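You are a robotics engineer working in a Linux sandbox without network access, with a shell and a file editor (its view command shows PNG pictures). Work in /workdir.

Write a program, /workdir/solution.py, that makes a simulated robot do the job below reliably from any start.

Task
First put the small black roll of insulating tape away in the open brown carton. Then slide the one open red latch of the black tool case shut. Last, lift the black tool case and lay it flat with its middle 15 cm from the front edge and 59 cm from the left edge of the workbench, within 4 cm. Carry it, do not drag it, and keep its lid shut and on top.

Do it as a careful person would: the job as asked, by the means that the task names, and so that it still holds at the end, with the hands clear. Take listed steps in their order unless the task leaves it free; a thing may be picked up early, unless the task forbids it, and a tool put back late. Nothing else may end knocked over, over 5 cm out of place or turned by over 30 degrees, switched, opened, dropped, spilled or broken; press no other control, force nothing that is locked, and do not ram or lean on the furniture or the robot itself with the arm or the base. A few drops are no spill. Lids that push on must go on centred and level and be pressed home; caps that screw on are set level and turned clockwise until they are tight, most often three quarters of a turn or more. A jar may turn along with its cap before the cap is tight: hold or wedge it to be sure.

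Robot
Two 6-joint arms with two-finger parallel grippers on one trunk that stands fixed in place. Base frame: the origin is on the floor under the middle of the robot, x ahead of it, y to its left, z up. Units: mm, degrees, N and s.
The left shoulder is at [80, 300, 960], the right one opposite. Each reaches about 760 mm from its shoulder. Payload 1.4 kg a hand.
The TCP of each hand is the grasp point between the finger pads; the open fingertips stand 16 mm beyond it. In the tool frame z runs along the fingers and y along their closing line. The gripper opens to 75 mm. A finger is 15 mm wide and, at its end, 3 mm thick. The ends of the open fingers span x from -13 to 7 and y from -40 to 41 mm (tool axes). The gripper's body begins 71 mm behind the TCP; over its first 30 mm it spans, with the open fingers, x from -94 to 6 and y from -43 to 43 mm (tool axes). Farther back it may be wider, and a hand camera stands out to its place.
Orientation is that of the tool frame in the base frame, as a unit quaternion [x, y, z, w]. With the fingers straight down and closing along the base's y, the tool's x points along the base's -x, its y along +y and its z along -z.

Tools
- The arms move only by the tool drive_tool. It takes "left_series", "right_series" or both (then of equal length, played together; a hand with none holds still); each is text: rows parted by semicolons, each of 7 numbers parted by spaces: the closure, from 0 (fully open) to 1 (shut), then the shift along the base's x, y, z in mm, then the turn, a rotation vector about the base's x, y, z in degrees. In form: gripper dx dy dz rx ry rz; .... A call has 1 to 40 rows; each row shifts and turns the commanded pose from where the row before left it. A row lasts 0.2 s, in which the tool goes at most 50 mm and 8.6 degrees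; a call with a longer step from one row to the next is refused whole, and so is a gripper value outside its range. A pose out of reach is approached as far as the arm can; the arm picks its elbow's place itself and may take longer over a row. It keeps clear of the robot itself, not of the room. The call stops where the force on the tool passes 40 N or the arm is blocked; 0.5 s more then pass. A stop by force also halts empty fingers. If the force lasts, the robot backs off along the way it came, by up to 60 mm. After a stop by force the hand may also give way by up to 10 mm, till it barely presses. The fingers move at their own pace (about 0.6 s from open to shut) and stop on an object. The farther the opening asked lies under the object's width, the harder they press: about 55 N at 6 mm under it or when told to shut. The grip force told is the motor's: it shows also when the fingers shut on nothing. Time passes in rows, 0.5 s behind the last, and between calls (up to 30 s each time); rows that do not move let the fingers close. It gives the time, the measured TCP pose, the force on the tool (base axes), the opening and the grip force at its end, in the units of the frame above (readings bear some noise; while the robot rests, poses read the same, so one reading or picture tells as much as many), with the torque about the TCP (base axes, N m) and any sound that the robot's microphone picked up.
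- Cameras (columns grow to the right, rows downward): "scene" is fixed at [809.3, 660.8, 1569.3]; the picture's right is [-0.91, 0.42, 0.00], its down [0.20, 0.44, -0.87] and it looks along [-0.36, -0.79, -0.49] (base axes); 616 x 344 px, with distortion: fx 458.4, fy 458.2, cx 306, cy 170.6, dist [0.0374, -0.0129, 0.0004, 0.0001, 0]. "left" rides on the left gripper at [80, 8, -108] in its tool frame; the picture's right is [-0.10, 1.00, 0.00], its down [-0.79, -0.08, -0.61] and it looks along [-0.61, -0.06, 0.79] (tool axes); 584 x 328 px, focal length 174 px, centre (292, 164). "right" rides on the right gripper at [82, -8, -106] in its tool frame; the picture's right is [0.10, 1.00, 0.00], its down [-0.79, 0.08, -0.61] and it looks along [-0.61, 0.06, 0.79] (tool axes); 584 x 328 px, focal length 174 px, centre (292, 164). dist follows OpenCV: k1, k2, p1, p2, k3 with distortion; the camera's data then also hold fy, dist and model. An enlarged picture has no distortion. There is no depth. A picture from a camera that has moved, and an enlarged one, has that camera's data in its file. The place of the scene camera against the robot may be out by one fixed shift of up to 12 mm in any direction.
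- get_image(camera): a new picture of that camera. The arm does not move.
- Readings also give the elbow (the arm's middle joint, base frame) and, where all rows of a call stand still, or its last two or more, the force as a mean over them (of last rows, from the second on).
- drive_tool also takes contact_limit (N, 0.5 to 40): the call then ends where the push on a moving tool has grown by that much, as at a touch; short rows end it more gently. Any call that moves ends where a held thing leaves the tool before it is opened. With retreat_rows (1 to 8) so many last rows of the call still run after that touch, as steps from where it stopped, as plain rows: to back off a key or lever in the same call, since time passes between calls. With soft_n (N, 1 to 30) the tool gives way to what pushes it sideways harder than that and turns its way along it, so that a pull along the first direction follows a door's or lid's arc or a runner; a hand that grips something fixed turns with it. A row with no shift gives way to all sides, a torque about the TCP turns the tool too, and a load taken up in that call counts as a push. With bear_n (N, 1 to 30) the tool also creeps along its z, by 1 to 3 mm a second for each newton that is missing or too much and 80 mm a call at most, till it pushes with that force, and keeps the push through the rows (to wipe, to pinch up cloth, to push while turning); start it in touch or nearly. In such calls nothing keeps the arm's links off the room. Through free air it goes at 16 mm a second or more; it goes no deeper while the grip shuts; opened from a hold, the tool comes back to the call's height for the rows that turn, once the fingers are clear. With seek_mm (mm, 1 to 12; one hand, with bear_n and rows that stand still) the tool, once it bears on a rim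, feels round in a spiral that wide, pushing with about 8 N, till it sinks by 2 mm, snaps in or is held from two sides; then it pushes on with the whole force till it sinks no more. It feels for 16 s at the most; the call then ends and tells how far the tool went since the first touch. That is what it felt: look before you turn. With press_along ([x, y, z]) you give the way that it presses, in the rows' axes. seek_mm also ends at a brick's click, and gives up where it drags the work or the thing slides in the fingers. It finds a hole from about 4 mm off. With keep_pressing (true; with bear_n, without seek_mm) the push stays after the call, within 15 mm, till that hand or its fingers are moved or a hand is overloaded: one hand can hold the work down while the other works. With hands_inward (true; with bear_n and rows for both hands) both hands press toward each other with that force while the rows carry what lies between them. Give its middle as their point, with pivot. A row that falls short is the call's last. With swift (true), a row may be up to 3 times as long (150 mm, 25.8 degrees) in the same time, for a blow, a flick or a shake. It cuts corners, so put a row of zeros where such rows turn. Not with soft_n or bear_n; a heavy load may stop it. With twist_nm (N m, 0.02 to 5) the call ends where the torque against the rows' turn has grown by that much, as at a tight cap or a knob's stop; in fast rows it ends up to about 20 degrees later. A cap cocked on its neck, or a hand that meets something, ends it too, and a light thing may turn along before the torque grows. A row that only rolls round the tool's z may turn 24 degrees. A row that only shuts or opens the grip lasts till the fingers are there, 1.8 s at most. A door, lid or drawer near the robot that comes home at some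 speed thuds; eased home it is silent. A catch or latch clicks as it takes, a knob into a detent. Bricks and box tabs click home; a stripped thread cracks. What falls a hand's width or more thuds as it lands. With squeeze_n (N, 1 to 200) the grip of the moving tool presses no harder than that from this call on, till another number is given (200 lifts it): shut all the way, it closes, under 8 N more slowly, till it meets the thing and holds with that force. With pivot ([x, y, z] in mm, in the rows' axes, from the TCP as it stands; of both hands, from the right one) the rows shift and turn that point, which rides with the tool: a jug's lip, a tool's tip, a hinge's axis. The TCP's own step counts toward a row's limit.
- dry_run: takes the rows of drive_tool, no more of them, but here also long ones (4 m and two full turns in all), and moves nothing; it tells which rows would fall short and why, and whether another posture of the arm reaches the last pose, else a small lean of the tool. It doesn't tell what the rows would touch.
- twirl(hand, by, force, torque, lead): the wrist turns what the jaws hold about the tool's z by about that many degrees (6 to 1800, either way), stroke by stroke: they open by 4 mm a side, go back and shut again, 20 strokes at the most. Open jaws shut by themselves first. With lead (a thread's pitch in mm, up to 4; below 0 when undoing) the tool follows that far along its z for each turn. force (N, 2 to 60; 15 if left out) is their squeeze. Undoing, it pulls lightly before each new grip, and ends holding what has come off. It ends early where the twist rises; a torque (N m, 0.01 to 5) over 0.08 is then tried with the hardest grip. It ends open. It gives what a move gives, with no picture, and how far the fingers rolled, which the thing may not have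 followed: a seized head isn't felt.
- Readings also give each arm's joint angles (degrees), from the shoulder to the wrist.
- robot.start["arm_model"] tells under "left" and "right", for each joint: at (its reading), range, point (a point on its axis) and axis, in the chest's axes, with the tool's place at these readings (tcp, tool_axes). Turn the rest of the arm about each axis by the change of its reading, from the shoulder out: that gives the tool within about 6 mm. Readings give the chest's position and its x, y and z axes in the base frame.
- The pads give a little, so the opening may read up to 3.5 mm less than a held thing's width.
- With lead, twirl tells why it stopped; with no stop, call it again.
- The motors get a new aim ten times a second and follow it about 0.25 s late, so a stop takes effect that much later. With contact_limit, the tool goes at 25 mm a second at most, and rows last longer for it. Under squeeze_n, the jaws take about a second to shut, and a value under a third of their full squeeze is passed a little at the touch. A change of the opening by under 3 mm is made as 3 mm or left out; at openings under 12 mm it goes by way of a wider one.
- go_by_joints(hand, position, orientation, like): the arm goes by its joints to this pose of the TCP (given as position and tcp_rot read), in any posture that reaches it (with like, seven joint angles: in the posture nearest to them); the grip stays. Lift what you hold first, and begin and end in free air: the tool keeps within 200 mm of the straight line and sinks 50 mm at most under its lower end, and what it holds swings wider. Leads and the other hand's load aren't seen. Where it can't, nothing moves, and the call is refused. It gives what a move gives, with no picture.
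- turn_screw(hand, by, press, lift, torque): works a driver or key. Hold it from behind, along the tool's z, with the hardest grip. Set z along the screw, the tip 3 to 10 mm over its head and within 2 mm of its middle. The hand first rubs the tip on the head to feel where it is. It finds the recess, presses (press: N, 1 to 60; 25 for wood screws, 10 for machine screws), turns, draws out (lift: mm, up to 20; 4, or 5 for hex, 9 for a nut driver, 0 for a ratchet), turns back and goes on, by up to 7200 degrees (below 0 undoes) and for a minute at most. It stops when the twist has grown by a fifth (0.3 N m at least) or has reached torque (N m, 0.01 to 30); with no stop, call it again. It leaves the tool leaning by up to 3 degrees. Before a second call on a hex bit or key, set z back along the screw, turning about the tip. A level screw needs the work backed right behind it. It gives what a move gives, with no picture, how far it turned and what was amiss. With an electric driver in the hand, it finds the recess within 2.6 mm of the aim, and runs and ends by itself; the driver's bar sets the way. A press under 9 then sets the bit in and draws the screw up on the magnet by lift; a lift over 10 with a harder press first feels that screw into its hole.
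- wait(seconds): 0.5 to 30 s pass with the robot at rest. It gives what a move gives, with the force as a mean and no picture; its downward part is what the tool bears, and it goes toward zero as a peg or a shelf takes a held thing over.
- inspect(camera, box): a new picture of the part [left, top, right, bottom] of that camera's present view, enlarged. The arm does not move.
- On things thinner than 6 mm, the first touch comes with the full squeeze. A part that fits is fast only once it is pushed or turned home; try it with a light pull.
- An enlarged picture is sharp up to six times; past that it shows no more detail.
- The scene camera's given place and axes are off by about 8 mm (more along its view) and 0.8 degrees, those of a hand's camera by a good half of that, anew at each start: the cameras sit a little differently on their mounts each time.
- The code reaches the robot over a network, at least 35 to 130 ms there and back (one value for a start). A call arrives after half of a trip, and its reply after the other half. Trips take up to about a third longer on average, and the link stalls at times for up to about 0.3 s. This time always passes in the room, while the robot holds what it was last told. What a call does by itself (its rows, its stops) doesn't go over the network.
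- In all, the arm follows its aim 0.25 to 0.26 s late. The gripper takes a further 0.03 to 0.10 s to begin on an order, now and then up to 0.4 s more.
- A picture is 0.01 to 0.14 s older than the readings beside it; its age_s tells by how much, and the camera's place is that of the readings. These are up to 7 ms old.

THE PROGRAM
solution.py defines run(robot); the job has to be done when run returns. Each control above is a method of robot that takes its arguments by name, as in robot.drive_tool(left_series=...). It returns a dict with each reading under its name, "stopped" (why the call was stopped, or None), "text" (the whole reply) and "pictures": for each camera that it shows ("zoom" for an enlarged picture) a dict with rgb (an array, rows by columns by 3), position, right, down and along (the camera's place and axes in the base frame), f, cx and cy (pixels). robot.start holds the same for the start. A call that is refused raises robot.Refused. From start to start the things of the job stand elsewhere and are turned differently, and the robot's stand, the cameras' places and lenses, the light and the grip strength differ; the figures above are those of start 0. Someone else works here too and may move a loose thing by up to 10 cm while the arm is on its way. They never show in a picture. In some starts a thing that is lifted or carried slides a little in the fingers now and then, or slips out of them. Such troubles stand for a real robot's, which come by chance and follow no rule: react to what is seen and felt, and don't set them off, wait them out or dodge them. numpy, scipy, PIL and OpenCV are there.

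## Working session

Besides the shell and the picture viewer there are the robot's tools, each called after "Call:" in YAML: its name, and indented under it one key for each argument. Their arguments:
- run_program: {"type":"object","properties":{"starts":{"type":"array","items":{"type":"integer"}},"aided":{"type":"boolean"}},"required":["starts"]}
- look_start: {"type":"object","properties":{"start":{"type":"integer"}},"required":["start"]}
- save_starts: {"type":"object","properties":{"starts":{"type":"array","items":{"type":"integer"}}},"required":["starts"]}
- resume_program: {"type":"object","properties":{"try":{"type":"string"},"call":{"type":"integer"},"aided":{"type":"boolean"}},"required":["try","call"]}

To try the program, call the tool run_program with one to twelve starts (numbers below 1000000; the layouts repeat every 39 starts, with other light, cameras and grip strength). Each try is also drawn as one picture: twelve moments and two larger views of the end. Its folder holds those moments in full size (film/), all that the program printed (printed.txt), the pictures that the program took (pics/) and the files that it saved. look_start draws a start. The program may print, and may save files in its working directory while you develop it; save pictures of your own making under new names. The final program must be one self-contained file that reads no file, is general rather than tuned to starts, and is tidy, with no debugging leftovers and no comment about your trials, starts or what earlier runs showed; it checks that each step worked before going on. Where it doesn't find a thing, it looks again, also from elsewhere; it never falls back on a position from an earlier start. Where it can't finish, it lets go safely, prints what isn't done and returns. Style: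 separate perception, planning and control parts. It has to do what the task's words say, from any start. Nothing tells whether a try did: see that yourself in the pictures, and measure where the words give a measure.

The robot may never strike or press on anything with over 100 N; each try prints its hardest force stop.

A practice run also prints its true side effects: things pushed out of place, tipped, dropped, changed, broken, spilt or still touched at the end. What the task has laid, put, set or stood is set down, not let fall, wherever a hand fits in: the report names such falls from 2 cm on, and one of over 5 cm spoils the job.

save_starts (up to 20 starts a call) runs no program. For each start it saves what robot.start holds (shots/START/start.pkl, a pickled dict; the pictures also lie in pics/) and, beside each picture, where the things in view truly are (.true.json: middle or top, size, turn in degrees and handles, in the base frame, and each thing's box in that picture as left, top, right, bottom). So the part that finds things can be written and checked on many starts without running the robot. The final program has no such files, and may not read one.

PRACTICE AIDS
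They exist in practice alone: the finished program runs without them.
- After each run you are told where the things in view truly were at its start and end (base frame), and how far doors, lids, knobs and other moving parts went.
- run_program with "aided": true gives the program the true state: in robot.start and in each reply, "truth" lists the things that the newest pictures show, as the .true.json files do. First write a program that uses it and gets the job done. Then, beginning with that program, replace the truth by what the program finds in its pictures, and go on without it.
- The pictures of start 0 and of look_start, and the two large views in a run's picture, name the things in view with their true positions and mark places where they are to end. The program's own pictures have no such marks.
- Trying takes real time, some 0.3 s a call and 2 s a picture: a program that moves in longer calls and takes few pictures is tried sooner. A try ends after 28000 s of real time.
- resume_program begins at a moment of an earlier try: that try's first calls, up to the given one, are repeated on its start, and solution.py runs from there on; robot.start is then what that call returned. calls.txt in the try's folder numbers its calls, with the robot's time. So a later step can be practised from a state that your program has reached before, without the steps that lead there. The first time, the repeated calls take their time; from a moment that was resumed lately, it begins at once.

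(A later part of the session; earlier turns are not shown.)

```bash
cd /workdir; cat src/a_head.py src/b_engine.py
```

```text
"""Put the tape away in the carton, slide the open latch shut and carry the tool case to its place.

Units are mm, degrees, N and s. Places are in the robot's base frame unless a name says otherwise.
The parts are: geometry, perception, planning, control and the job itself.
"""
from contextlib import contextmanager, suppress
from dataclasses import dataclass, replace
from itertools import chain, islice, product

import cv2
import numpy as np
from scipy.spatial.transform import Rotation

# ======================================================================================================
# Geometry
# ======================================================================================================
X, Y, Z = np.eye(3)


def vec(*values):
    return np.array(values, float)


def unit(v):
    return v / np.maximum(np.linalg.norm(v, axis=-1, keepdims=True), 1e-9)


def turn(rotvec):
    """The rotation matrix (or matrices) of a rotation vector in degrees."""
    return Rotation.from_rotvec(np.radians(rotvec)).as_matrix()


def rotvec_of(matrix):
    return np.degrees(Rotation.from_matrix(matrix).as_rotvec())


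def wrapped(angle):
    return (angle + 180) % 360 - 180


def bearing(v):
    return np.degrees(np.arctan2(v[1], v[0]))


def heading(angle):
    return vec(np.cos(np.radians(angle)), np.sin(np.radians(angle)), 0)


@dataclass(frozen=True)
class Pose:
    p: np.ndarray
    R: np.ndarray

    def apply(self, points):
        return np.asarray(points, float) @ self.R.T + self.p

    def local(self, points):
        return (np.asarray(points, float) - self.p) @ self.R

    def shifted(self, shift):
        return Pose(self.p + shift, self.R)

    def backed(self, distance):
        """The pose drawn back along its own z."""
        return self.shifted(-distance * self.R[:, 2])

    def __matmul__(self, other):
        return Pose(self.apply(other.p), self.R @ other.R)

    def inverse(self):
        return Pose(-self.p @ self.R, self.R.T)


# ======================================================================================================
# Perception: pictures, and fitting a known shape to them
# ======================================================================================================
SPOT, STEP, LINE = 0, 1, 2      # how often a cue's direction goes round when its mark is turned once


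def blurred(image, sigma):
    return cv2.GaussianBlur(image, (0, 0), sigma)


def saturated(field, knee):
    return field / (np.linalg.norm(field, axis=-1, keepdims=True) + knee)


def gradient(image, sigma=0.8):
    smooth = blurred(image, sigma)
    return np.dstack([cv2.Sobel(smooth, -1, 1, 0, scale=1 / 8), cv2.Sobel(smooth, -1, 0, 1, scale=1 / 8)])


def as_spots(image):
    return np.dstack([image, np.zeros_like(image)])


class View:
    """A picture with its camera. Its cues are fields of 2-vectors that marks of a shape are matched to."""

    def __init__(self, picture, pivot=None):
        self.rgb = np.asarray(picture["rgb"], np.float32)
        self.camera = Pose(vec(*picture["position"]),
                           np.array([picture["right"], picture["down"], picture["along"]], float).T)
        self.focal = vec(picture["f"], picture.get("fy") or picture["f"])
        self.centre = vec(picture["cx"], picture["cy"])
        self.radial = vec(*picture["dist"][:2]) if picture.get("dist") is not None else np.zeros(2)
        self.pivot = self.camera.p if pivot is None else pivot      # its errors of direction turn about this
        self.size = vec(*self.rgb.shape[1::-1])
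        self.clear = np.ones(self.rgb.shape[:2], np.float32)
        self.light = np.log(self.rgb.mean(axis=2) + 12)
        self.fields = {}

    def project(self, points):
        local = self.camera.local(points)
        flat = local[..., :2] / np.maximum(local[..., 2:], 1)
        if self.radial.any():
            r2 = np.minimum((flat ** 2).sum(axis=-1, keepdims=True), 1)
            flat = flat * (1 + r2 * (self.radial[0] + r2 * self.radial[1]))
        return flat * self.focal + self.centre

    def on_level(self, pixel, height):
        ray = self.camera.R @ np.append((pixel - self.centre) / self.focal, 1)
        return self.camera.p + ray * (height - self.camera.p[2]) / ray[2]

    def placed(self, values):
        """Origins and axes at which things appear, for rows of a Sighting's values."""
        lean = turn(values[:, 4:])
        origins = np.einsum("hij,hj->hi", lean, values[:, :3] - self.pivot) + self.pivot
        return origins, lean @ turn(values[:, 3:4] * Z)

    def seen_pose(self, values):
        (p,), (R,) = self.placed(values[None])
        return Pose(p, R)

    def pixels_per_mm(self, point):
        return self.focal[0] / max(self.camera.local(point)[2], 60)

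    def hide(self, solids):
        """Leave out what lies behind these convex sets of points."""
        for points in solids:
            points = points[self.camera.local(points)[:, 2] > 5]
            if len(points) > 2:
                cv2.fillConvexPoly(self.clear, cv2.convexHull(self.project(points).astype(np.int32)), 0)
        self.clear = cv2.erode(self.clear, np.ones((7, 7)))
        self.fields.clear()

    def read(self, image, pixels):
        grid = pixels.reshape(-1, pixels.shape[-2], 2).astype(np.float32)
        return cv2.remap(image, grid, None, cv2.INTER_LINEAR).reshape(pixels.shape[:-1] + image.shape[2:])

    def field(self, cue, blur):
        key = cue, round(2 * np.log2(blur)) if blur > 0.7 else None
        if key not in self.fields:
            if key[1] is None:
                self.fields[key] = (cue.measure(self) * self.clear[..., None]).astype(np.float32)
            else:
                sigma, sharp = 2 ** (key[1] / 2), self.field(cue, 0)
                band = blurred(sharp, sigma) - blurred(sharp, 3 * sigma + 2)
                self.fields[key] = band * float(np.hypot(1.2, sigma / 1.2))
        return self.fields[key]

    def redness(self):
        r, g, b = np.moveaxis(self.rgb, 2, 0)
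        return np.clip(((r - np.maximum(g, b)) / (r + 30) - 0.22) / 0.2, 0, 1)

    def brownness(self):
        r, g, b = np.moveaxis(self.rgb, 2, 0)
        warm = np.clip(((r - b) / (r + 15) - 0.2) / 0.15, 0, 1)
        return warm * np.clip((g - b) / (np.abs(r - b) + 1) / 0.15 - 1.5, 0, 1)


@dataclass(frozen=True)
class Cue:
    order: int
    measure: callable


def dark_lines(view):
    total = 0
    for sigma in (0.9, 1.8):
        smooth = blurred(view.light, sigma) * sigma ** 2
        xx, yy, xy = (cv2.Sobel(smooth, -1, *order, scale=1 / 4) for order in ((2, 0), (0, 2), (1, 1)))
        total = total + np.dstack([xx - yy, 2 * xy]) * (xx + yy > 0)[..., None]
    return saturated(total, 0.01 + np.median(np.abs(total[total != 0])))


def any_edges(view):
    field = 0
    for channel in np.moveaxis(np.log(view.rgb + 20), 2, 0):
        gx, gy = np.moveaxis(gradient(channel), 2, 0)
        field = field + np.dstack([gx * gx - gy * gy, 2 * gx * gy]) / 3
    return saturated(field, 0.03 ** 2)


def white_print(view):
    ground = cv2.medianBlur(view.rgb.mean(axis=2).astype(np.uint8), 21)
    return as_spots(np.clip((np.log((view.rgb.min(axis=2) + 12) / (ground + 12.0)) - 0.1) / 0.3, 0, 1))


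DARK_LINE = Cue(LINE, dark_lines)
EDGE = Cue(LINE, any_edges)
WHITE = Cue(SPOT, white_print)
RED = Cue(SPOT, lambda view: as_spots(view.redness()))
TO_LIGHT = Cue(STEP, lambda view: saturated(gradient(view.light), 0.06))
TO_RED = Cue(STEP, lambda view: saturated(gradient(view.redness()), 0.1))
TO_BROWN = Cue(STEP, lambda view: saturated(gradient(view.brownness()), 0.1))


@dataclass(frozen=True)
class Marks:
    """Points of a shape, in its own frame, at which a cue is expected to run along the tangents."""
    cue: Cue
    points: np.ndarray
    tangents: np.ndarray
    weight: float = 1.0

    def where(self, keep):
        return replace(self, points=self.points[keep], tangents=self.tangents[keep])

    def rising_to(self, side, eye):
        """For a step cue: the same marks, with the cue's value higher on that side of them."""
        sense = np.sign((np.cross(side, self.tangents) * (eye - self.points)).sum(axis=1, keepdims=True))
        return replace(self, tangents=self.tangents * sense)


def marks_along(cue, corners, spacing, weight=1.0):
    corners = np.array(corners, float)
    run = np.append(0, np.cumsum(np.linalg.norm(np.diff(corners, axis=0), axis=1)))
    count = max(1, round(run[-1] / spacing))
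    at = (np.arange(count) + 0.5) * run[-1] / count
    points = np.stack([np.interp(at, run, column) for column in corners.T], axis=1)
    return Marks(cue, points, unit(np.diff(corners, axis=0))[np.searchsorted(run, at) - 1], weight)


def joined(marks):
    """One set of marks for each cue and weight."""
    groups = {}
    for m in marks:
        if len(m.points):
            groups.setdefault((m.cue, m.weight), []).append(m)
    return [Marks(cue, np.vstack([m.points for m in ms]), np.vstack([m.tangents for m in ms]), weight)
            for (cue, weight), ms in groups.items()]


@dataclass(frozen=True)
class Sighting:
    """A level thing as a camera finds it: x, y, z, yaw, and the rotation vector of the camera's error."""
    values: np.ndarray
    match: float = 0.0

    @property
    def p(self):
        return self.values[:3]

    @property
    def yaw(self):
        return self.values[3]

    @property
    def lean(self):
        return self.values[4:]

    @property
    def pose(self):
        return Pose(self.p, turn(Z * self.yaw))

    def as_read(self, pose):
        """What the hand that saw this has to read in order to truly stand at the pose."""
        return Pose(pose.p, turn(self.lean) @ pose.R)


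def sighting(p, yaw=0.0, lean=(0, 0, 0)):
    return Sighting(vec(*p, yaw, *lean))


class Fit:
    """Fits a shape to one view. A shape is a function from the eye's place in its frame to its marks."""

    def __init__(self, view, shape, guess, spread):
        self.view, self.shape = view, shape
        self.mean, self.spread = guess.values, np.maximum(spread, 1e-3)
        self.scale = view.pixels_per_mm(guess.p) * max(0.4, unit(view.camera.p - guess.p)[2])
        self.marks = self.marks_at(self.mean)

    def marks_at(self, values):
        """The marks as seen with these values; those that come out short in the picture count less."""
        pose = self.view.seen_pose(values)
        marks = joined(self.shape(pose.local(self.view.camera.p)))
        lengths = [np.linalg.norm(self.view.project(pose.apply(m.points + m.tangents))
                                  - self.view.project(pose.apply(m.points)), axis=1) for m in marks]
        usual = np.percentile(np.concatenate(lengths), 75) + 1e-9
        return [replace(m, weight=m.weight * np.clip(length / usual, 0.05, 1)) for m, length in zip(marks, lengths)]

    def seen(self, marks, placed):
        """Pixels and unit normals (as complex numbers) of the marks, for many placings at once."""
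        shift, R = placed
        ends = np.vstack([marks.points, marks.points + marks.tangents]) @ R.transpose(0, 2, 1) + shift[:, None]
        pixels, ahead = np.split(self.view.project(ends), 2, axis=1)
        tangent = (ahead - pixels) @ np.array([1, 1j])
        return pixels, 1j * tangent / (np.abs(tangent) + 1e-9)

    def response(self, cue, pixels, normals, blur):
        field = self.view.read(self.view.field(cue, blur), pixels)
        wanted = normals ** cue.order
        return np.minimum(field[..., 0] * wanted.real + field[..., 1] * wanted.imag, 1)

    def scores(self, values, blur):
        placed = self.view.placed(values)
        total = sum(self.response(m.cue, *self.seen(m, placed), blur) @ m.weight for m in self.marks)
        doubt = (((values - self.mean) / self.spread) ** 2).sum(axis=1)
        return total / sum(m.weight.sum() for m in self.marks) - 0.002 * doubt

    def search(self, rng, tries, blur_mm, last_blur_mm, seeds=12):
        """The best of many random placings, each improved by ever smaller random steps."""
        values = self.mean + self.spread * rng.standard_normal((tries, 7))
        values[0] = self.mean
        values = values[np.argsort(-self.scores(values, blur_mm * self.scale))[:seeds]]
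        extent = max(np.linalg.norm(m.points, axis=1).max() for m in self.marks)
        lever = np.linalg.norm(self.mean[:3] - self.view.pivot) + extent
        for blur in np.geomspace(blur_mm, last_blur_mm, 8):
            step = np.minimum(self.spread / 2, blur * vec(0.7, 0.7, 0.5, 60 / extent, *[35 / lever] * 3))
            trials = values[:, None] + step * rng.standard_normal((len(values), 16, 7))
            trials[:, 0] = values
            scores = self.scores(trials.reshape(-1, 7), blur * self.scale).reshape(len(values), -1)
            values = trials[np.arange(len(values)), scores.argmax(axis=1)]
        order = np.argsort(-scores.max(axis=1))
        return list(zip(scores.max(axis=1)[order], values[order]))

    def refine(self, values, reaches=(7, 5, 4, 3, 2, 2)):
        """Least squares on the distances from the marks to their cues across them, within so many pixels."""
        self.marks = self.marks_at(values)
        for reach in reaches:
            offsets = np.linspace(-reach, reach, 4 * reach + 1)
            placed = self.view.placed(np.vstack([values, values + 0.01 * np.eye(7)]))
            matrix, right = np.diag(self.spread ** -2), (self.mean - values) / self.spread ** 2
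            for m in (m for m in self.marks if m.cue.order != SPOT):
                pixels, normals = self.seen(m, placed)
                across = np.stack([normals[0].real, normals[0].imag], axis=1)
                profile = self.response(m.cue, pixels[0] + offsets[:, None, None] * across, normals[0], 0)
                pull = np.maximum(profile, 0) ** 4 * np.exp(-(offsets[:, None] / reach) ** 2)
                miss = offsets @ pull / (pull.sum(axis=0) + 1e-9)
                trust = m.weight * np.maximum(profile.max(axis=0), 0) ** 2 / (1 + (2 * miss / reach) ** 2) / 2
                slopes = ((pixels[1:] - pixels[0]) * across).sum(axis=2) / 0.01
                matrix, right = matrix + (slopes * trust) @ slopes.T, right + slopes @ (trust * miss)
            values = values + np.linalg.solve(matrix, right)
        return Sighting(values, self.match(values))

    def match(self, values):
        """The mean response of the marks that are in sight; less where over half of them are not."""
        placed = self.view.placed(values[None])
        total = shown = whole = 0
        for m in self.marks:
            pixels, normals = self.seen(m, placed)
            total += self.response(m.cue, pixels, normals, 0.8)[0] @ m.weight
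            shown += self.view.read(self.view.clear, pixels)[0] @ m.weight
            whole += m.weight.sum()
        return float(total / max(shown, whole / 2) - 0.001 * (((values - self.mean) / self.spread) ** 2).sum())


def best_fits(view, shape, guesses, spread, tries=1500, blur_mm=10.0, keep=4):
    """Sightings of the shape near the guesses, the best first."""
    rng = np.random.default_rng(0)
    found = []
    for guess in guesses:
        fit = Fit(view, shape, guess, vec(*spread))
        for count, blur in ((tries, blur_mm), (2 * tries, blur_mm / 2)):
            found += [(score, values, fit) for score, values in fit.search(rng, count, blur, blur_mm / 5)]
    distinct = []
    for _, values, fit in sorted(found, key=lambda item: -item[0]):
        if all(np.abs(values - other)[:4].max() > 1.5 * blur_mm for other, _ in distinct) and len(distinct) < keep:
            distinct.append((values, fit))
    return sorted((fit.refine(values) for values, fit in distinct), key=lambda s: -s.match)
```

```bash
cd /workdir; cat src/c_shapes.py src/d_cameras.py
```

```text
# ======================================================================================================
# Perception: the shapes of the things
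# ======================================================================================================
# The tool case: origin at its middle, x from the handle to the hinge.
CASE_HALF = vec(140, 150, 38)
RIB_SPANS = ((-64, -30), (-15, 19), (34, 68), (83, 113))
RIB_HALF_LENGTH, RIB_CORNER, RIB_LINE_Z = 119.5, 9, 36.5
LATCH_TRAVEL, LATCH_HALF_LENGTH, LATCH_HALF_HEIGHT, LATCH_PROUD = 26, 15, 17, 3


def latch_track(side):
    """Middle of the shut latch's face, the way it opens and the face's normal; side is 1 (left) or -1."""
    return vec(-118, 106 * side, 0), vec(0.5, 0.866 * side, 0), vec(-0.866, 0.5 * side, 0)


def rounded_rectangle(x_span, half_y, radius, z):
    centres = ((x_span[1] - radius, half_y - radius), (x_span[0] + radius, half_y - radius),
               (x_span[0] + radius, radius - half_y), (x_span[1] - radius, radius - half_y))
    corners = [vec(*centre, z) + radius * heading(90 * quarter + angle)
               for quarter, centre in enumerate(centres) for angle in (0, 30, 60, 90)]
    return corners + corners[:1]


def case_shape(eye):
    marks = [marks_along(WHITE, [(-45.5, -30, 38), (-45.5, 30, 38)], 6, 3.0)]
    for span in RIB_SPANS:
        outline = rounded_rectangle(span, RIB_HALF_LENGTH, RIB_CORNER, RIB_LINE_Z)
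        long_sides, ends = marks_along(DARK_LINE, outline, 16), marks_along(DARK_LINE, outline, 5)
        marks += [long_sides.where(np.abs(long_sides.points[:, 1]) < 108), ends.where(np.abs(ends.points[:, 1]) > 110)]
    for side in (1, -1):
        middle, way, normal = latch_track(side)
        if unit(eye - middle) @ normal > 0.1:
            track = np.array([middle - 10 * way, middle + (LATCH_TRAVEL + 10) * way])
            marks.append(marks_along(RED, track, 6, 2.0))
    return marks


def latch_shape(side):
    """The outline of a latch: origin at the middle of its face, axes as the case's."""
    def shape(eye):
        _, way, normal = latch_track(side)
        halves, marks = (LATCH_HALF_LENGTH * way, LATCH_HALF_HEIGHT * Z), []
        for (out, along), sign in product((halves, halves[::-1]), (1, -1)):
            flank_seen = (eye - sign * out) @ (sign * out) > 0
            middle = sign * out - LATCH_PROUD * flank_seen * normal
            marks.append(marks_along(TO_RED, [middle - along, middle + along], 2.5).rising_to(-sign * out, eye))
        return marks
    return shape


# The gripper, in the tool frame. A finger is a wedge with a straight edge on the camera's side.
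FULL_OPENING = 75.0


def finger_corners(side, opening):
    """The straight face's outer and inner edge and the slanted edge, each from the tip back."""
    edges = ([(6.2, 40.2, 16), (6.2, 45.2, -13), (6.2, 62.1, -51), (6.2, 62.1, -61.5)],
             [(6.2, 37.4, 16), (6.2, 43.1, -61.5)],
             [(6, 37.4, 15.5), (-5.5, 37.4, 15.5), (-49.4, 40.6, -30.3), (-80, 43, -61.5)])
    return [(np.array(edge) - Y * (FULL_OPENING - opening) / 2) * vec(1, side, 1) for edge in edges]


def fingers_shape(opening):
    def shape(_eye):
        lines = []
        for side, heel in ((1, -61.5), (-1, -68.2)):
            outer, inner, slanted = finger_corners(side, opening)
            lines += [outer, inner, slanted[:3], [(6.2, edge[-1, 1], heel) for edge in (outer, inner)]]
        return [marks_along(EDGE, line, 3) for line in lines]
    return shape


def box_corners(low, high):
    return np.array(list(product(*zip(low, high))), float)


def gripper_solids(opening):
    """Convex parts of the gripper that hide things from its camera."""
    width = 25 + opening / 2
    fingers = [np.vstack(finger_corners(side, opening)) for side in (1, -1)]
    return fingers + [box_corners((-80, -width, -69), (6, -width + 60, -62)),
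                      box_corners((-80, -45, -130), (0, 45, -72))]


# The carton: origin at the middle of its foot. Each panel is a corner and the two edges from it.
CARTON_HALF, CARTON_HEIGHT = vec(50, 55), 68


def carton_panels():
    (x, y), z = CARTON_HALF, CARTON_HEIGHT
    walls = [((-x, side * y, 0), (2 * x, 0, 0), (0, 0, z)) for side in (1, -1)]
    walls += [((side * x, -y, 0), (0, 2 * y, 0), (0, 0, z)) for side in (1, -1)]
    flaps = [((-x, y - 1, z), (2 * x, 0, 0), (0, 21, 66)), ((x - 1, -46, z), (0, 92, 0), (-4, 0, 37))]
    return np.array(walls + flaps + [((-x, -y, 0), (2 * x, 0, 0), (0, 2 * y, 0))], float)


def first_hit(panels, eye, points):
    """How far each ray from the eye goes until it meets a panel, as a share of the way to its point."""
    rays = points - eye
    share = np.full(len(points), np.inf)
    for corner, a, b in panels:
        normal = np.cross(a, b)
        t = (corner - eye) @ normal / (rays @ normal + 1e-9)
        at = eye + t[:, None] * rays - corner
        inside = (np.abs(at @ a / (a @ a) - 0.5) < 0.5) & (np.abs(at @ b / (b @ b) - 0.5) < 0.5) & (t > 0)
        share = np.where(inside, np.minimum(share, t), share)
    return share


def carton_shape(eye):
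    panels = carton_panels()
    lines = {}
    for corner, a, b in panels[:-1]:
        ring = [corner, corner + a, corner + a + b, corner + b, corner]
        lines.update({tuple(np.round((p + q) / 8)): (p, q) for p, q in zip(ring, ring[1:])})
    (edges,) = joined([marks_along(EDGE, line, 8) for line in lines.values()])
    edges = edges.where((1 - first_hit(panels, eye, edges.points)) * np.linalg.norm(eye) < 5)
    aside = unit(np.cross(edges.tangents, eye - edges.points))
    ahead, behind = (np.isfinite(first_hit(panels, eye, edges.points + 3 * sign * aside)) for sign in (1, -1))
    outline = replace(edges, cue=TO_BROWN).rising_to(aside * np.where(ahead, 1, -1)[:, None], eye)
    return [outline.where(ahead != behind), replace(edges, weight=0.6).where(ahead & behind)]


def brown_patches(view, height):
    """Places of the carton-sized brown patches, taken at that height; the largest first."""
    mask = cv2.morphologyEx(((view.brownness() > 0.5) & (view.clear > 0)).astype(np.uint8), cv2.MORPH_OPEN, np.ones((3, 3)))
    _, _, stats, centres = cv2.connectedComponentsWithStats(mask)
    patches = []
    for area, centre in zip(stats[1:, cv2.CC_STAT_AREA], centres[1:]):
        place = view.on_level(centre, height)
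        size = np.sqrt(area) / view.pixels_per_mm(place)
        if view.camera.local(place)[2] > 0 and 45 < size < 260:
            patches.append((size, place))
    return [place for _, place in sorted(patches, key=lambda patch: -patch[0])]


# The tape: origin at its middle.
TAPE_RADIUS, HOLE_RADIUS, TAPE_HALF_HEIGHT = 24, 14.5, 8


def tape_shape(eye):
    near = bearing(eye)
    wide = np.degrees(np.arccos(TAPE_RADIUS / max(np.hypot(*eye[:2]), TAPE_RADIUS + 5)))

    def arc(radius, z, low, high, sense):
        corners = [radius * heading(near + angle) + z * Z for angle in np.linspace(low, high, 25)]
        marks = marks_along(TO_LIGHT, corners, 4)
        return marks.rising_to(sense * marks.points * vec(1, 1, 0), eye)

    marks = [arc(TAPE_RADIUS, -TAPE_HALF_HEIGHT, -wide, wide, 1), arc(TAPE_RADIUS, TAPE_HALF_HEIGHT, -wide, wide, -1),
             arc(HOLE_RADIUS, TAPE_HALF_HEIGHT, 60, 300, 1),
             replace(arc(TAPE_RADIUS, TAPE_HALF_HEIGHT, wide, 360 - wide, 1), cue=EDGE, weight=0.3)]
    for angle in (near - wide, near + wide):
        side = TAPE_RADIUS * heading(angle)
        upright = marks_along(TO_LIGHT, [side - TAPE_HALF_HEIGHT * Z, side + TAPE_HALF_HEIGHT * Z], 3)
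        marks.append(upright.rising_to(side, eye))
    return marks


# The workbench: origin at the front left corner of its top. A light band runs round its dark mat.
BAND_WIDTH, BAND_HEIGHT = 4, 31


def bench_corner_shape(eye):
    marks = []
    for outward, run, spacing in ((-X, -330 * Y, 6), (Y, 250 * X, 4)):
        inner, outer = -BAND_WIDTH * outward, -BAND_HEIGHT * (eye @ outward > 0) * Z
        for edge, to_band in ((inner, outer - inner), (outer, inner - outer)):
            marks.append(marks_along(TO_LIGHT, [edge + 0.03 * run, edge + run], spacing).rising_to(to_band, eye))
        marks.append(marks_along(WHITE, [(inner + outer) / 2, (inner + outer) / 2 + run], spacing))
    return marks


# ======================================================================================================
# Perception: the cameras
# ======================================================================================================
@dataclass(frozen=True)
class Kind:
    name: str
    shape: callable
    half: tuple             # of a box round it
    least_match: float
    blur: float


CASE = Kind("tool case", case_shape, (140, 150, 38), 0.17, 10)
CARTON = Kind("carton", carton_shape, (80, 80, 110), 0.17, 8)
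TAPE = Kind("tape", tape_shape, (45, 45, 25), 0.3, 5)
LATCHES = {side: Kind("latch", latch_shape(side), (25, 25, 25), 0.25, 5) for side in (1, -1)}
BENCH_CORNER = Kind("workbench's corner", bench_corner_shape, (250, 330, 30), 0.3, 12)


class Camera:
    """A camera that stands still."""

    def __init__(self, robot, name):
        self.robot, self.name = robot, name
        self.lens = View(robot.start["pictures"][name])

    def picture(self, points=None):
        """A new picture, enlarged round the points where they fill only a part of it."""
        if points is not None:
            pixels = np.clip(self.lens.project(points), 0, self.lens.size)
            share = max((np.ptp(pixels, axis=0) / self.lens.size).max(), 1 / 6)
            if share < 0.85:
                size = share * self.lens.size
                low = np.clip((pixels.min(axis=0) + pixels.max(axis=0) - size) / 2, 0, self.lens.size - size)
                box = [int(edge) for edge in (*low, *(low + size))]
                return self.robot.inspect(camera=self.name, box=box)["pictures"]["zoom"]
        return self.robot.get_image(camera=self.name)["pictures"][self.name]

    def view(self, points=None):
        return View(self.picture(points))

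    def view_of(self, kind, place, doubt):
        reach = vec(*kind.half) + 1.5 * doubt * vec(1, 1, 0.3)
        return self.view(place + box_corners(-reach, reach))


class HandCamera(Camera):
    """A camera on a hand. Its true place on the hand is found from where it sees the fingers."""

    def __init__(self, robot, hand):
        super().__init__(robot, hand.side)
        self.hand = hand
        self.given_mount = self.mount = hand.pose.inverse() @ self.lens.camera
        self.mount_match = 0.0
        self.calibrate(robot.start["pictures"][self.name])

    def calibrate(self, picture=None):
        view, shape = View(picture or self.picture()), fingers_shape(self.hand.opening)
        view.camera, view.pivot = self.given_mount, self.given_mount.p
        best = best_fits(view, shape, [sighting((0, 0, 0))], (4, 4, 4, 0, 0.3, 0.3, 0.3), blur_mm=3)[0]
        if best.match > self.mount_match:
            self.mount, self.mount_match = view.seen_pose(best.values).inverse() @ self.given_mount, best.match

    def view(self, points=None):
        self.lens.camera = self.hand.pose @ self.mount
        view = View(self.picture(points))
        tool = view.camera @ self.given_mount.inverse()
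        view.camera, view.pivot = tool @ self.mount, tool.p
        view.hide([tool.apply(solid) for solid in gripper_solids(self.hand.opening)])
        return view


def find(view, kind, guesses, spread, tries=3000):
    """The best sighting near the guesses, or None. Spread: across, in height, in yaw and in lean."""
    across, height, yaw, lean = spread
    best = best_fits(view, kind.shape, guesses, (across, across, height, yaw, lean, lean, lean), tries, kind.blur)[0]
    return best if best.match >= kind.least_match else None


def tape_guesses(around, case_height, lean=(0, 0, 0)):
    """The tape near that place, on the case's lid or on the bench."""
    return [sighting((*around[:2], case_height + level + TAPE_HALF_HEIGHT), 0, lean)
            for level in (CASE_HALF[2], -CASE_HALF[2])]


def search(camera, kind, places, guesses_at, spread, tries, sure):
    """Look closely at one place after the other, till a sighting is sure. Gives the best one, or None."""
    best = None
    for place in places:
        found = find(camera.view_of(kind, place, spread[0]), kind, guesses_at(place), spread, tries)
        if found and (best is None or found.match > best.match):
            best = found
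        if best and best.match > sure:
            break
    return best


def search_case(camera, corner, first_places):
    grid = [corner + vec(x, y, CASE_HALF[2]) for y in (-600, -750, -450, -900) for x in (300, 180)]
    return search(camera, CASE, first_places + grid, lambda place: [sighting(place, yaw) for yaw in (0, -25, 25)],
                  (45, 4, 8, 0.3), 6000, 0.3)


def search_tape(camera, around, case_height):
    grid = [around + vec(x, y, 0) for x, y in product((0, -170, 170), repeat=2)]
    return search(camera, replace(TAPE, least_match=0.35), grid, lambda place: tape_guesses(place, case_height),
                  (70, 3, 0, 0.3), 15000, 0.45)


def search_carton(camera, corner):
    view = camera.view()
    places = [place for place in brown_patches(view, corner[2] + 50)
              if -60 < place[0] - corner[0] < 660 and place[1] < corner[1] + 60]
    guesses = [sighting((*place[:2], corner[2]), yaw) for place in places[:3] for yaw in range(0, 360, 20)]
    return find(view, CARTON, guesses, (20, 3, 8, 0.3), 200) if guesses else None


def tape_lies_in(view, carton):
    """Whether a tape's worth of something that is not brown shows through the carton's opening."""
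    pose = view.seen_pose(carton.values)
    points = np.array(list(product(range(-40, 41, 2), range(-44, 45, 2), [35.0])))
    points = points[first_hit(carton_panels(), pose.local(view.camera.p), points) > 1]
    if not len(points):
        return False
    dark = ((view.brownness() < 0.2) * view.clear).astype(np.float32)
    dark = cv2.erode(dark, np.ones((3, 3)))
    return 4 * view.read(dark, view.project(pose.apply(points))).sum() > 400


def latch_slide(eye, case, side):
    """How far the latch stands open, and its sighting; None where it is not seen."""
    middle, way, _ = latch_track(side)
    guesses = [sighting(case.pose.apply(middle + slide * way), case.yaw, case.lean) for slide in (0, 13, 26)]
    latch = find(eye.view_of(LATCHES[side], guesses[1].p, 12), LATCHES[side], guesses, (4, 2, 0, 0.2), 500)
    return latch and ((case.pose.local(latch.p) - middle) @ way, latch)


def clearance_of_held_case(eye, lying, expected):
    """How far the held case's lowest corner is above where it lay; 0 where the case is not seen."""
    view = eye.view()
    guess = sighting(expected.p, bearing(expected.R[:, 0]), lying.lean)
    found = find(view, CASE, [guess], (5, 7, 0.5, 5), 6000)
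    if found is None:
        return 0.0
    held = view.seen_pose(np.append(found.values[:4], found.lean - lying.lean))
    return held.apply(box_corners((-115, -140, -38), (130, 140, -38)))[:, 2].min() - (lying.p[2] - 38)
```

```bash
cd /workdir; cat src/e_plan.py
```

```text
# ======================================================================================================
# Planning: what the arm reaches, and what it would touch
# ======================================================================================================
BENCH_HEIGHT = 900
JOINT_MARGINS = vec(5, 5, 18, 4, 6, 3)      # kept from the ends of the ranges, shoulder to wrist
JOINT_STIFFNESS = vec(80, 80, 80, 12, 12, 12)       # N m per radian


def pointing(azimuth, tilt, roll=0.0):
    """Fingers leaning forward from straight down toward the azimuth; at roll 0 they close level."""
    return turn(Z * azimuth) @ turn(-Y * tilt) @ np.diag([-1.0, 1, -1]) @ turn(Z * roll)


class Arm:
    def __init__(self, start, side):
        model = start["arm_model"][side]
        chest = Pose(vec(*start["chest position"]), np.array(start["chest axes"], float).T)
        self.used = [i for i, axis in enumerate(model["axis"]) if np.any(axis)]
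        self.rest, ranges, points, axes = (np.array(model[key], float)[self.used]
                                           for key in ("at", "range", "point", "axis"))
        self.low, self.high = ranges[:, 0] + JOINT_MARGINS, ranges[:, 1] - JOINT_MARGINS
        self.points, self.axes = chest.apply(points), unit(axes) @ chest.R.T
        tool_axes = Rotation.from_matrix(np.array(model["tool_axes"], float).T).as_matrix()
        self.tool = chest @ Pose(vec(*model["tcp"]), tool_axes)

    def azimuth_to(self, point):
        return bearing(point - self.points[0])

    def chain(self, joints):
        """The tool's pose, and a point and the axis of each joint."""
        link, points, axes = Pose(np.zeros(3), np.eye(3)), [], []
        for point, axis, R in zip(self.points, self.axes, turn(self.axes * (joints - self.rest)[:, None])):
            points.append(link.apply(point))
            axes.append(link.R @ axis)
            link = link @ Pose(point - R @ point, R)
        return link @ self.tool, np.array(points), np.array(axes)

    def pose(self, joints):
        return self.chain(joints)[0]

    def nearest(self, pose, seed=None):
        """The joints that come nearest to the pose, and what they miss it by."""
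        joints = vec(0, 30, 80, 30, 90, 0) if seed is None else seed
        for _ in range(30):
            tool, points, axes = self.chain(joints)
            error = np.append(pose.p - tool.p, 200 * np.radians(rotvec_of(pose.R @ tool.R.T)))
            slopes = np.hstack([np.cross(axes, tool.p - points), 200 * axes])
            step = np.degrees(np.linalg.solve(slopes @ slopes.T + 20 * np.eye(6), slopes @ error))
            before, joints = joints, np.clip(joints + step / max(1, np.abs(step).max() / 30), self.low, self.high)
            if np.abs(joints - before).max() < 0.02:
                break
        return joints, np.linalg.norm(error)

    def solve(self, pose, seed=None):
        joints, miss = self.nearest(pose, seed)
        return joints if miss < 0.5 else None

    def straining(self, pose, force, at):
        """The aim under which the soft joints stand at the pose and exert the force at a point of the tool frame."""
        joints, _ = self.nearest(pose)
        tool, points, axes = self.chain(joints)
        torques = np.cross(axes, tool.apply(at) - points) @ force / 1000
        return pose @ tool.inverse() @ self.pose(joints + np.degrees(torques / JOINT_STIFFNESS))


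def beads(corners, spacing, radius):
    points = np.vstack([marks_along(None, corners, spacing).points, corners])
    return np.column_stack([points, np.full(len(points), radius)])


def hand_spheres(opening):
    """Spheres (x, y, z, radius) that cover the hand, in the tool frame."""
    spheres = [beads([(-44, 0, -100), (-44, 0, -170)], 20, 32), beads([(-15, -8, -122), (80, -8, -122)], 8, 8),
               [(86, -8, -115, 22)]]
    for side in (1, -1):
        outer, _, slanted = finger_corners(side, opening)
        heel = outer[-1, 1]
        spheres += [beads(outer, 6, 0.5), beads(slanted + Y * side * 2, 6, 1.5),
                    beads([(6, heel, -66), (-40, heel, -66), slanted[-1]], 8, 4),
                    beads([outer[0] - X * 6, (-40, heel, -55)], 8, 2)]
    for x in (0, -28, -58, -87):
        spheres += [beads([(x, -37, z), (x, 37, z)], 8, 7) for z in (-77, -94)]
    return np.vstack(spheres)


def block(pose, low, high):
    """A box that spans from low to high in the frame of the pose."""
    low, high = vec(*low), vec(*high)
    return Pose(pose.apply((low + high) / 2), pose.R), (high - low) / 2


def case_blocks(case):
    blocks = [block(case, (-83, -150, -38), CASE_HALF), block(case, (-141, -60, -12), (-117, 60, 12))]
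    for side in (1, -1):
        middle, way, normal = latch_track(side)
        ear = case @ Pose(middle, np.column_stack([way, normal, np.cross(way, normal)]))
        blocks += [block(ear, (-42, -40, -22), (50, -LATCH_PROUD, 22)), block(ear, (-38, -40, -34), (50, -9, 34))]
    return blocks


def carton_blocks(carton):
    blocks = [block(carton, (*-CARTON_HALF, 0), (*CARTON_HALF, 10))]
    for corner, a, b in carton_panels()[:-1]:
        frame = carton @ Pose(corner, np.column_stack([unit(a), unit(b), unit(np.cross(a, b))]))
        blocks.append(block(frame, (0, 0, -2), (np.linalg.norm(a), np.linalg.norm(b), 2)))
    return blocks


class Room:
    """Boxes that the arm has to keep off."""

    def __init__(self, arm, blocks):
        self.arm = arm
        self.centres, self.axes = (np.array([getattr(pose, part) for pose, _ in blocks]) for part in "pR")
        self.halves = np.array([half for _, half in blocks])

    def gap(self, spheres):
        beyond = np.abs((spheres[None, :, :3] - self.centres[:, None]) @ self.axes) - self.halves[:, None]
        distance = np.linalg.norm(np.maximum(beyond, 0), axis=2) + np.minimum(beyond.max(axis=2), 0)
        return (distance - spheres[:, 3]).min()

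    def hand_gap(self, pose, hand):
        return self.gap(np.column_stack([pose.apply(hand[:, :3]), hand[:, 3]]))

    def arm_gap(self, joints, hand):
        tool, points, axes = self.arm.chain(joints)
        links = [points[4] + 15 * unit(points[4] - points[5]), *np.linspace(points[2], points[3], 7)]
        return min(self.hand_gap(tool, hand), self.gap(np.column_stack([links, np.full(len(links), 42)])))

    def passable(self, path, hand, margin):
        """Whether the path keeps the margin; near its ends it need keep no more than they do."""
        places = np.array([self.arm.pose(joints).p for joints in path])
        needed = np.full(len(path), float(margin))
        for end in (0, -1):
            away = np.linalg.norm(places - places[end], axis=1)
            needed = np.minimum(needed, self.arm_gap(path[end], hand) - 4 + 0.2 * away)
        order = np.argsort(np.abs(np.arange(len(path)) - len(path) / 2))
        return all(self.arm_gap(path[i], hand) >= needed[i] for i in order)

    def route(self, start, goal, hand, margin=40):
        """Joint steps from start to goal: straight if that is free, else by the shortest free detour."""
        def through(*stops):
            legs = [np.linspace(a, b, 2 + int(np.abs((b - a) * vec(1, 1, 1, 0.7, 0.5, 0.4)).max() / 2))[1:]
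                    for a, b in zip(stops, stops[1:])]
            return np.vstack([stops[0], *legs])

        rng = np.random.default_rng(0)
        swerves = rng.standard_normal((400, 6)) * vec(10, 14, 14, 16, 10, 20) * np.linspace(0.3, 2, 400)[:, None]
        detours = np.clip(start + (goal - start) * rng.uniform(0, 1, (400, 1)) + swerves, self.arm.low, self.arm.high)
        for wanted in (margin, margin / 2):
            options = ([start, stop, goal] for stop in detours if self.arm_gap(stop, hand) > wanted)
            for stops in chain([[start, goal]], options):
                if self.passable(path := through(*stops), hand, wanted):
                    return path
        return None

    def reach(self, pose, hand, least_gap):
        """The joints for the pose, if it can be taken with that gap."""
        joints = self.arm.solve(pose)
        return joints if joints is not None and self.arm_gap(joints, hand) >= least_gap else None


def bench_blocks(corner):
    """The bench, and the strip along its back where loose things may lie."""
    frame = Pose(corner, np.eye(3))
    return [block(frame, (0, -1700, -60), (660, 0, 0)), block(frame, (250, -420, 0), (660, 0, 46))]


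def behind_tips(hand):
    return hand[hand[:, 2] < -20]


# ======================================================================================================
# Planning: where to look from, and how to hold and place the tape
# ======================================================================================================
OPEN_HAND = hand_spheres(FULL_OPENING)
WALL_OPENING, RELEASE_OPENING = 30, 23
NEST = vec(-2, -16, 24 + TAPE_HALF_HEIGHT)      # in the carton: the tape's middle when it rests on the spacers
ENTRY_SWINGS = (11, 7.5, 4, 0)                  # the shoulder's lift on the way down into the carton


def look_postures(room, target, distance, hand):
    """Joints from which the hand's camera sees the target clear of the fingers, from several sides."""
    for swing, roll, aside in ((0, 0, 0), (0, 95, -0.45), (30, 0, 0), (0, -95, 0.45), (-30, 0, 0)):
        in_tool = vec(80, 0, -108) + distance * unit(vec(-0.21, aside, 0.98))
        turns = (pointing(room.arm.azimuth_to(target) + swing, tilt, roll) for tilt in range(10, 70, 4))
        postures = (room.reach(Pose(target - R @ in_tool, R), hand, 35) for R in turns)
        yield from islice((joints for joints in postures if joints is not None), 1)


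def outside_grip(azimuth, tilt):
    """The hand round the tape, from the tape's middle."""
    R = pointing(azimuth, tilt)
    return Pose(3 * Z - 8 * R[:, 2], R)


def wall_grip(azimuth, tilt, side):
    """The hand with one finger in the tape's hole, from the tape's middle."""
    R = pointing(azimuth, tilt)
    tips = 16 * heading(azimuth + 90 * side) + (6 * np.sin(np.radians(tilt)) - 3) * Z
    return Pose(tips - 16 * R[:, 2], R)


def grip_in_reach(room, tape, grips, hand):
    """The first of the grips that the arm reaches with some room to spare, or else the one with most room."""
    options = []
    for grip in grips:
        pose = tape.as_read(grip.shifted(tape.p))
        joints = room.arm.solve(pose.shifted(8 * heading(room.arm.azimuth_to(pose.p)) + 8 * Z))
        if joints is not None:
            options.append((room.hand_gap(grip.shifted(tape.p), behind_tips(hand)), grip))
            if options[-1][0] > 10:
                break
    gap, grip = max(options, key=lambda option: option[0], default=(-1, None))
    return grip if gap > 0 else None


def free_spot(room, corner):
    """A place for the tape near the bench's front and the arm, with room round it."""
    spots = [vec(corner[0] + 70, room.arm.points[0, 1] - aside, BENCH_HEIGHT + TAPE_HALF_HEIGHT)
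             for aside in (40, 100, 160, -20, 220, -80)]
    return max(spots, key=lambda spot: min(room.gap(np.array([[*spot[:2], BENCH_HEIGHT + 110, 0]])), 105))


def holding_tape(hand, grip):
    """The hand's spheres with those of the tape that it holds."""
    ring = beads([16 * heading(angle) for angle in range(0, 361, 30)], 20, TAPE_HALF_HEIGHT + 1)
    return np.vstack([hand, np.column_stack([grip.local(ring[:, :3]), ring[:, 3]])])


@dataclass(frozen=True)
class Stowing:
    """A way of putting the tape in: the grip's side, and values for tilt, azimuth, slant (2), shift (2) and rise."""
    side: int
    values: np.ndarray

    @property
    def grip(self):
        return wall_grip(0, self.values[0], self.side)

    def release_pose(self, carton, grip):
        _, azimuth, *slant, dx, dy, rise = self.values
        rise += TAPE_RADIUS * np.sin(np.radians(np.hypot(*slant)))
        return Pose(carton.pose.apply(NEST + vec(dx, dy, rise)), turn(vec(*slant, 0)) @ turn(Z * azimuth)) @ grip

    def entry(self, arm, carton, grip):
        """The joints on the way down to the release, and what they miss it by."""
        joints, miss = arm.nearest(carton.as_read(self.release_pose(carton, grip)))
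        return [joints - vec(0, swing, 0, 0, 0, 0) for swing in ENTRY_SWINGS], miss


def plan_stowing(room, carton, earlier=None, grip=None):
    """The stowing that keeps the hand farthest from the carton, and that gap. A grip that is given is kept."""
    azimuth = room.arm.azimuth_to(carton.p)
    low, high = vec(5, azimuth - 120, -14, -14, -2, -3, 4), vec(42, azimuth + 120, 14, 14, 2, 3, 11)
    hand, true_turn = hand_spheres(RELEASE_OPENING), turn(-carton.lean)

    def gap(stowing):
        postures, miss = stowing.entry(room.arm, carton, grip or stowing.grip)
        poses = [room.arm.pose(joints) for joints in postures[1:]]
        return min(room.hand_gap(Pose(pose.p, true_turn @ pose.R), hand) for pose in poses) - 3 * miss

    def worth(stowing):
        return min(gap(stowing), 15) - 0.2 * np.hypot(*stowing.values[2:4]) - 0.35 * stowing.values[6]

    def improved(stowing, steps):
        best = worth(stowing)
        for size in np.linspace(1, 0.15, steps):
            change = size * rng.standard_normal(7) * vec(0 if grip else 4, 10, 4, 4, 1.5, 2, 2)
            trial = Stowing(stowing.side, np.clip(stowing.values + change, low, high))
            if (value := worth(trial)) > best:
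                best, stowing = value, trial
        return stowing

    rng = np.random.default_rng(0)
    if earlier is None:
        seeds = sorted((Stowing(side, values) for side in (1, -1) for values in rng.uniform(low, high, (60, 7))),
                       key=worth)
        earlier = max((improved(seed, 60) for seed in seeds[-4:]), key=worth)
    stowing = improved(earlier, 100)
    return stowing, gap(stowing)


# ======================================================================================================
# Planning: how to push the latch and carry the case
# ======================================================================================================
SHUT_HAND = hand_spheres(0)
SHUT_TIPS = box_corners((-5.5, -3, 16), (6.2, 3, 16))
THUMB_NEAR = (6, 12, 10)        # along, off and up: where the fingers wait before the latch
CASE_OPENING = 44
HANDLE_ROOT = vec(-125, 36, -14)        # where the fingers go down, a little way from the case's left ear
LEVEL_TILT, HANDLE_ROLL = 6, 102        # the hand with its pads flat on the handle
LIFT_HEIGHT, CARRY_HEIGHT, CARRY_STRIDE = 22, 32, 42
GOAL = vec(150, -590, CASE_HALF[2])     # from the bench's front left corner


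def thumb_pose(side, R, along, off, up=6.0):
    """The shut fingers with their foremost corner at a place before a latch's face, from that face's middle."""
    _, way, normal = latch_track(side)
    tips = SHUT_TIPS @ R.T
    return Pose(along * way + off * normal + up * Z - tips[np.argmin(tips @ normal)], R)


def thumb_turns(room, case, latch, side):
    """Orientations of the hand, in the case's axes, with room for sliding the latch; the best first."""
    on_case, normal = Room(room.arm, case_blocks(case.pose)), latch_track(side)[2]
    options = []
    for azimuth, tilt, roll in product(range(-70, 71, 10), range(18, 61, 6), range(-110, 111, 10)):
        R = pointing(azimuth * side, tilt, roll)
        poses = [latch.pose @ thumb_pose(side, R, *at) for at in ((6, 0), (-LATCH_TRAVEL, 0), THUMB_NEAR)]
        facing = unit(R @ vec(80, 0, -124)) @ normal
        if facing > 0.1 and on_case.hand_gap(poses[0], SHUT_HAND[SHUT_HAND[:, 2] < 0]) > 3:
            gap = min(room.hand_gap(pose, SHUT_HAND) for pose in poses)
            options.append((min(gap, 20) + 6 * facing - 6 * R[:, 2] @ normal, gap, poses, R))
    return (R for _, gap, poses, R in sorted(options, key=lambda option: -option[0])
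            if gap > 0 and all(room.arm.solve(latch.as_read(pose)) is not None for pose in poses))


def case_grip(at, tilt):
    return Pose(at, pointing(0, tilt, HANDLE_ROLL))


def raised(pose, height):
    """The pose higher up, where the arm only reaches with the fingers leaning forward."""
    return Pose(pose.p + height * vec(-0.15, 0, 1), turn(-0.16 * height * Y) @ pose.R)


def least_tilt(arm, case, station, at):
    """The tilt nearest to level with which the arm reaches a point of the case when that stands at the station."""
    tilts = range(LEVEL_TILT, LEVEL_TILT + 20)
    return next((tilt for tilt in tilts if arm.solve(case.as_read(station @ case_grip(at, tilt))) is not None),
                tilts[-1])


def case_goal(room, corner):
    """The case's place, moved a little way from the carton where that is close."""
    rim = [(-141, 68), (-91, 150), (140, 150)]
    case = np.vstack([beads([(x, y, z) for x, y in rim], 10, 0) for z in (-30, 0, 30, 70)])
    hand, grip = hand_spheres(CASE_OPENING), case_grip(HANDLE_ROOT + 10 * Y, LEVEL_TILT)
    for shift in (0, 6, 12, 18):
        goal = Pose(corner + GOAL - shift * Y, np.eye(3))
        if min(room.hand_gap(goal, case), room.hand_gap(goal @ grip, behind_tips(hand))) > 22:
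            break
    return goal.p


def carry_stations(case, goal):
    """The poses on the bench that the case passes over, each with its height above it. It ends square."""
    shift = (goal - case.p) * vec(1, 1, 0)
    shares = np.linspace(0, 1, 2 + int(np.linalg.norm(shift) / CARRY_STRIDE))
    return [(Pose(case.p + share * shift, turn(Z * case.yaw * (1 - share))), CARRY_HEIGHT if share else LIFT_HEIGHT)
            for share in shares]
```

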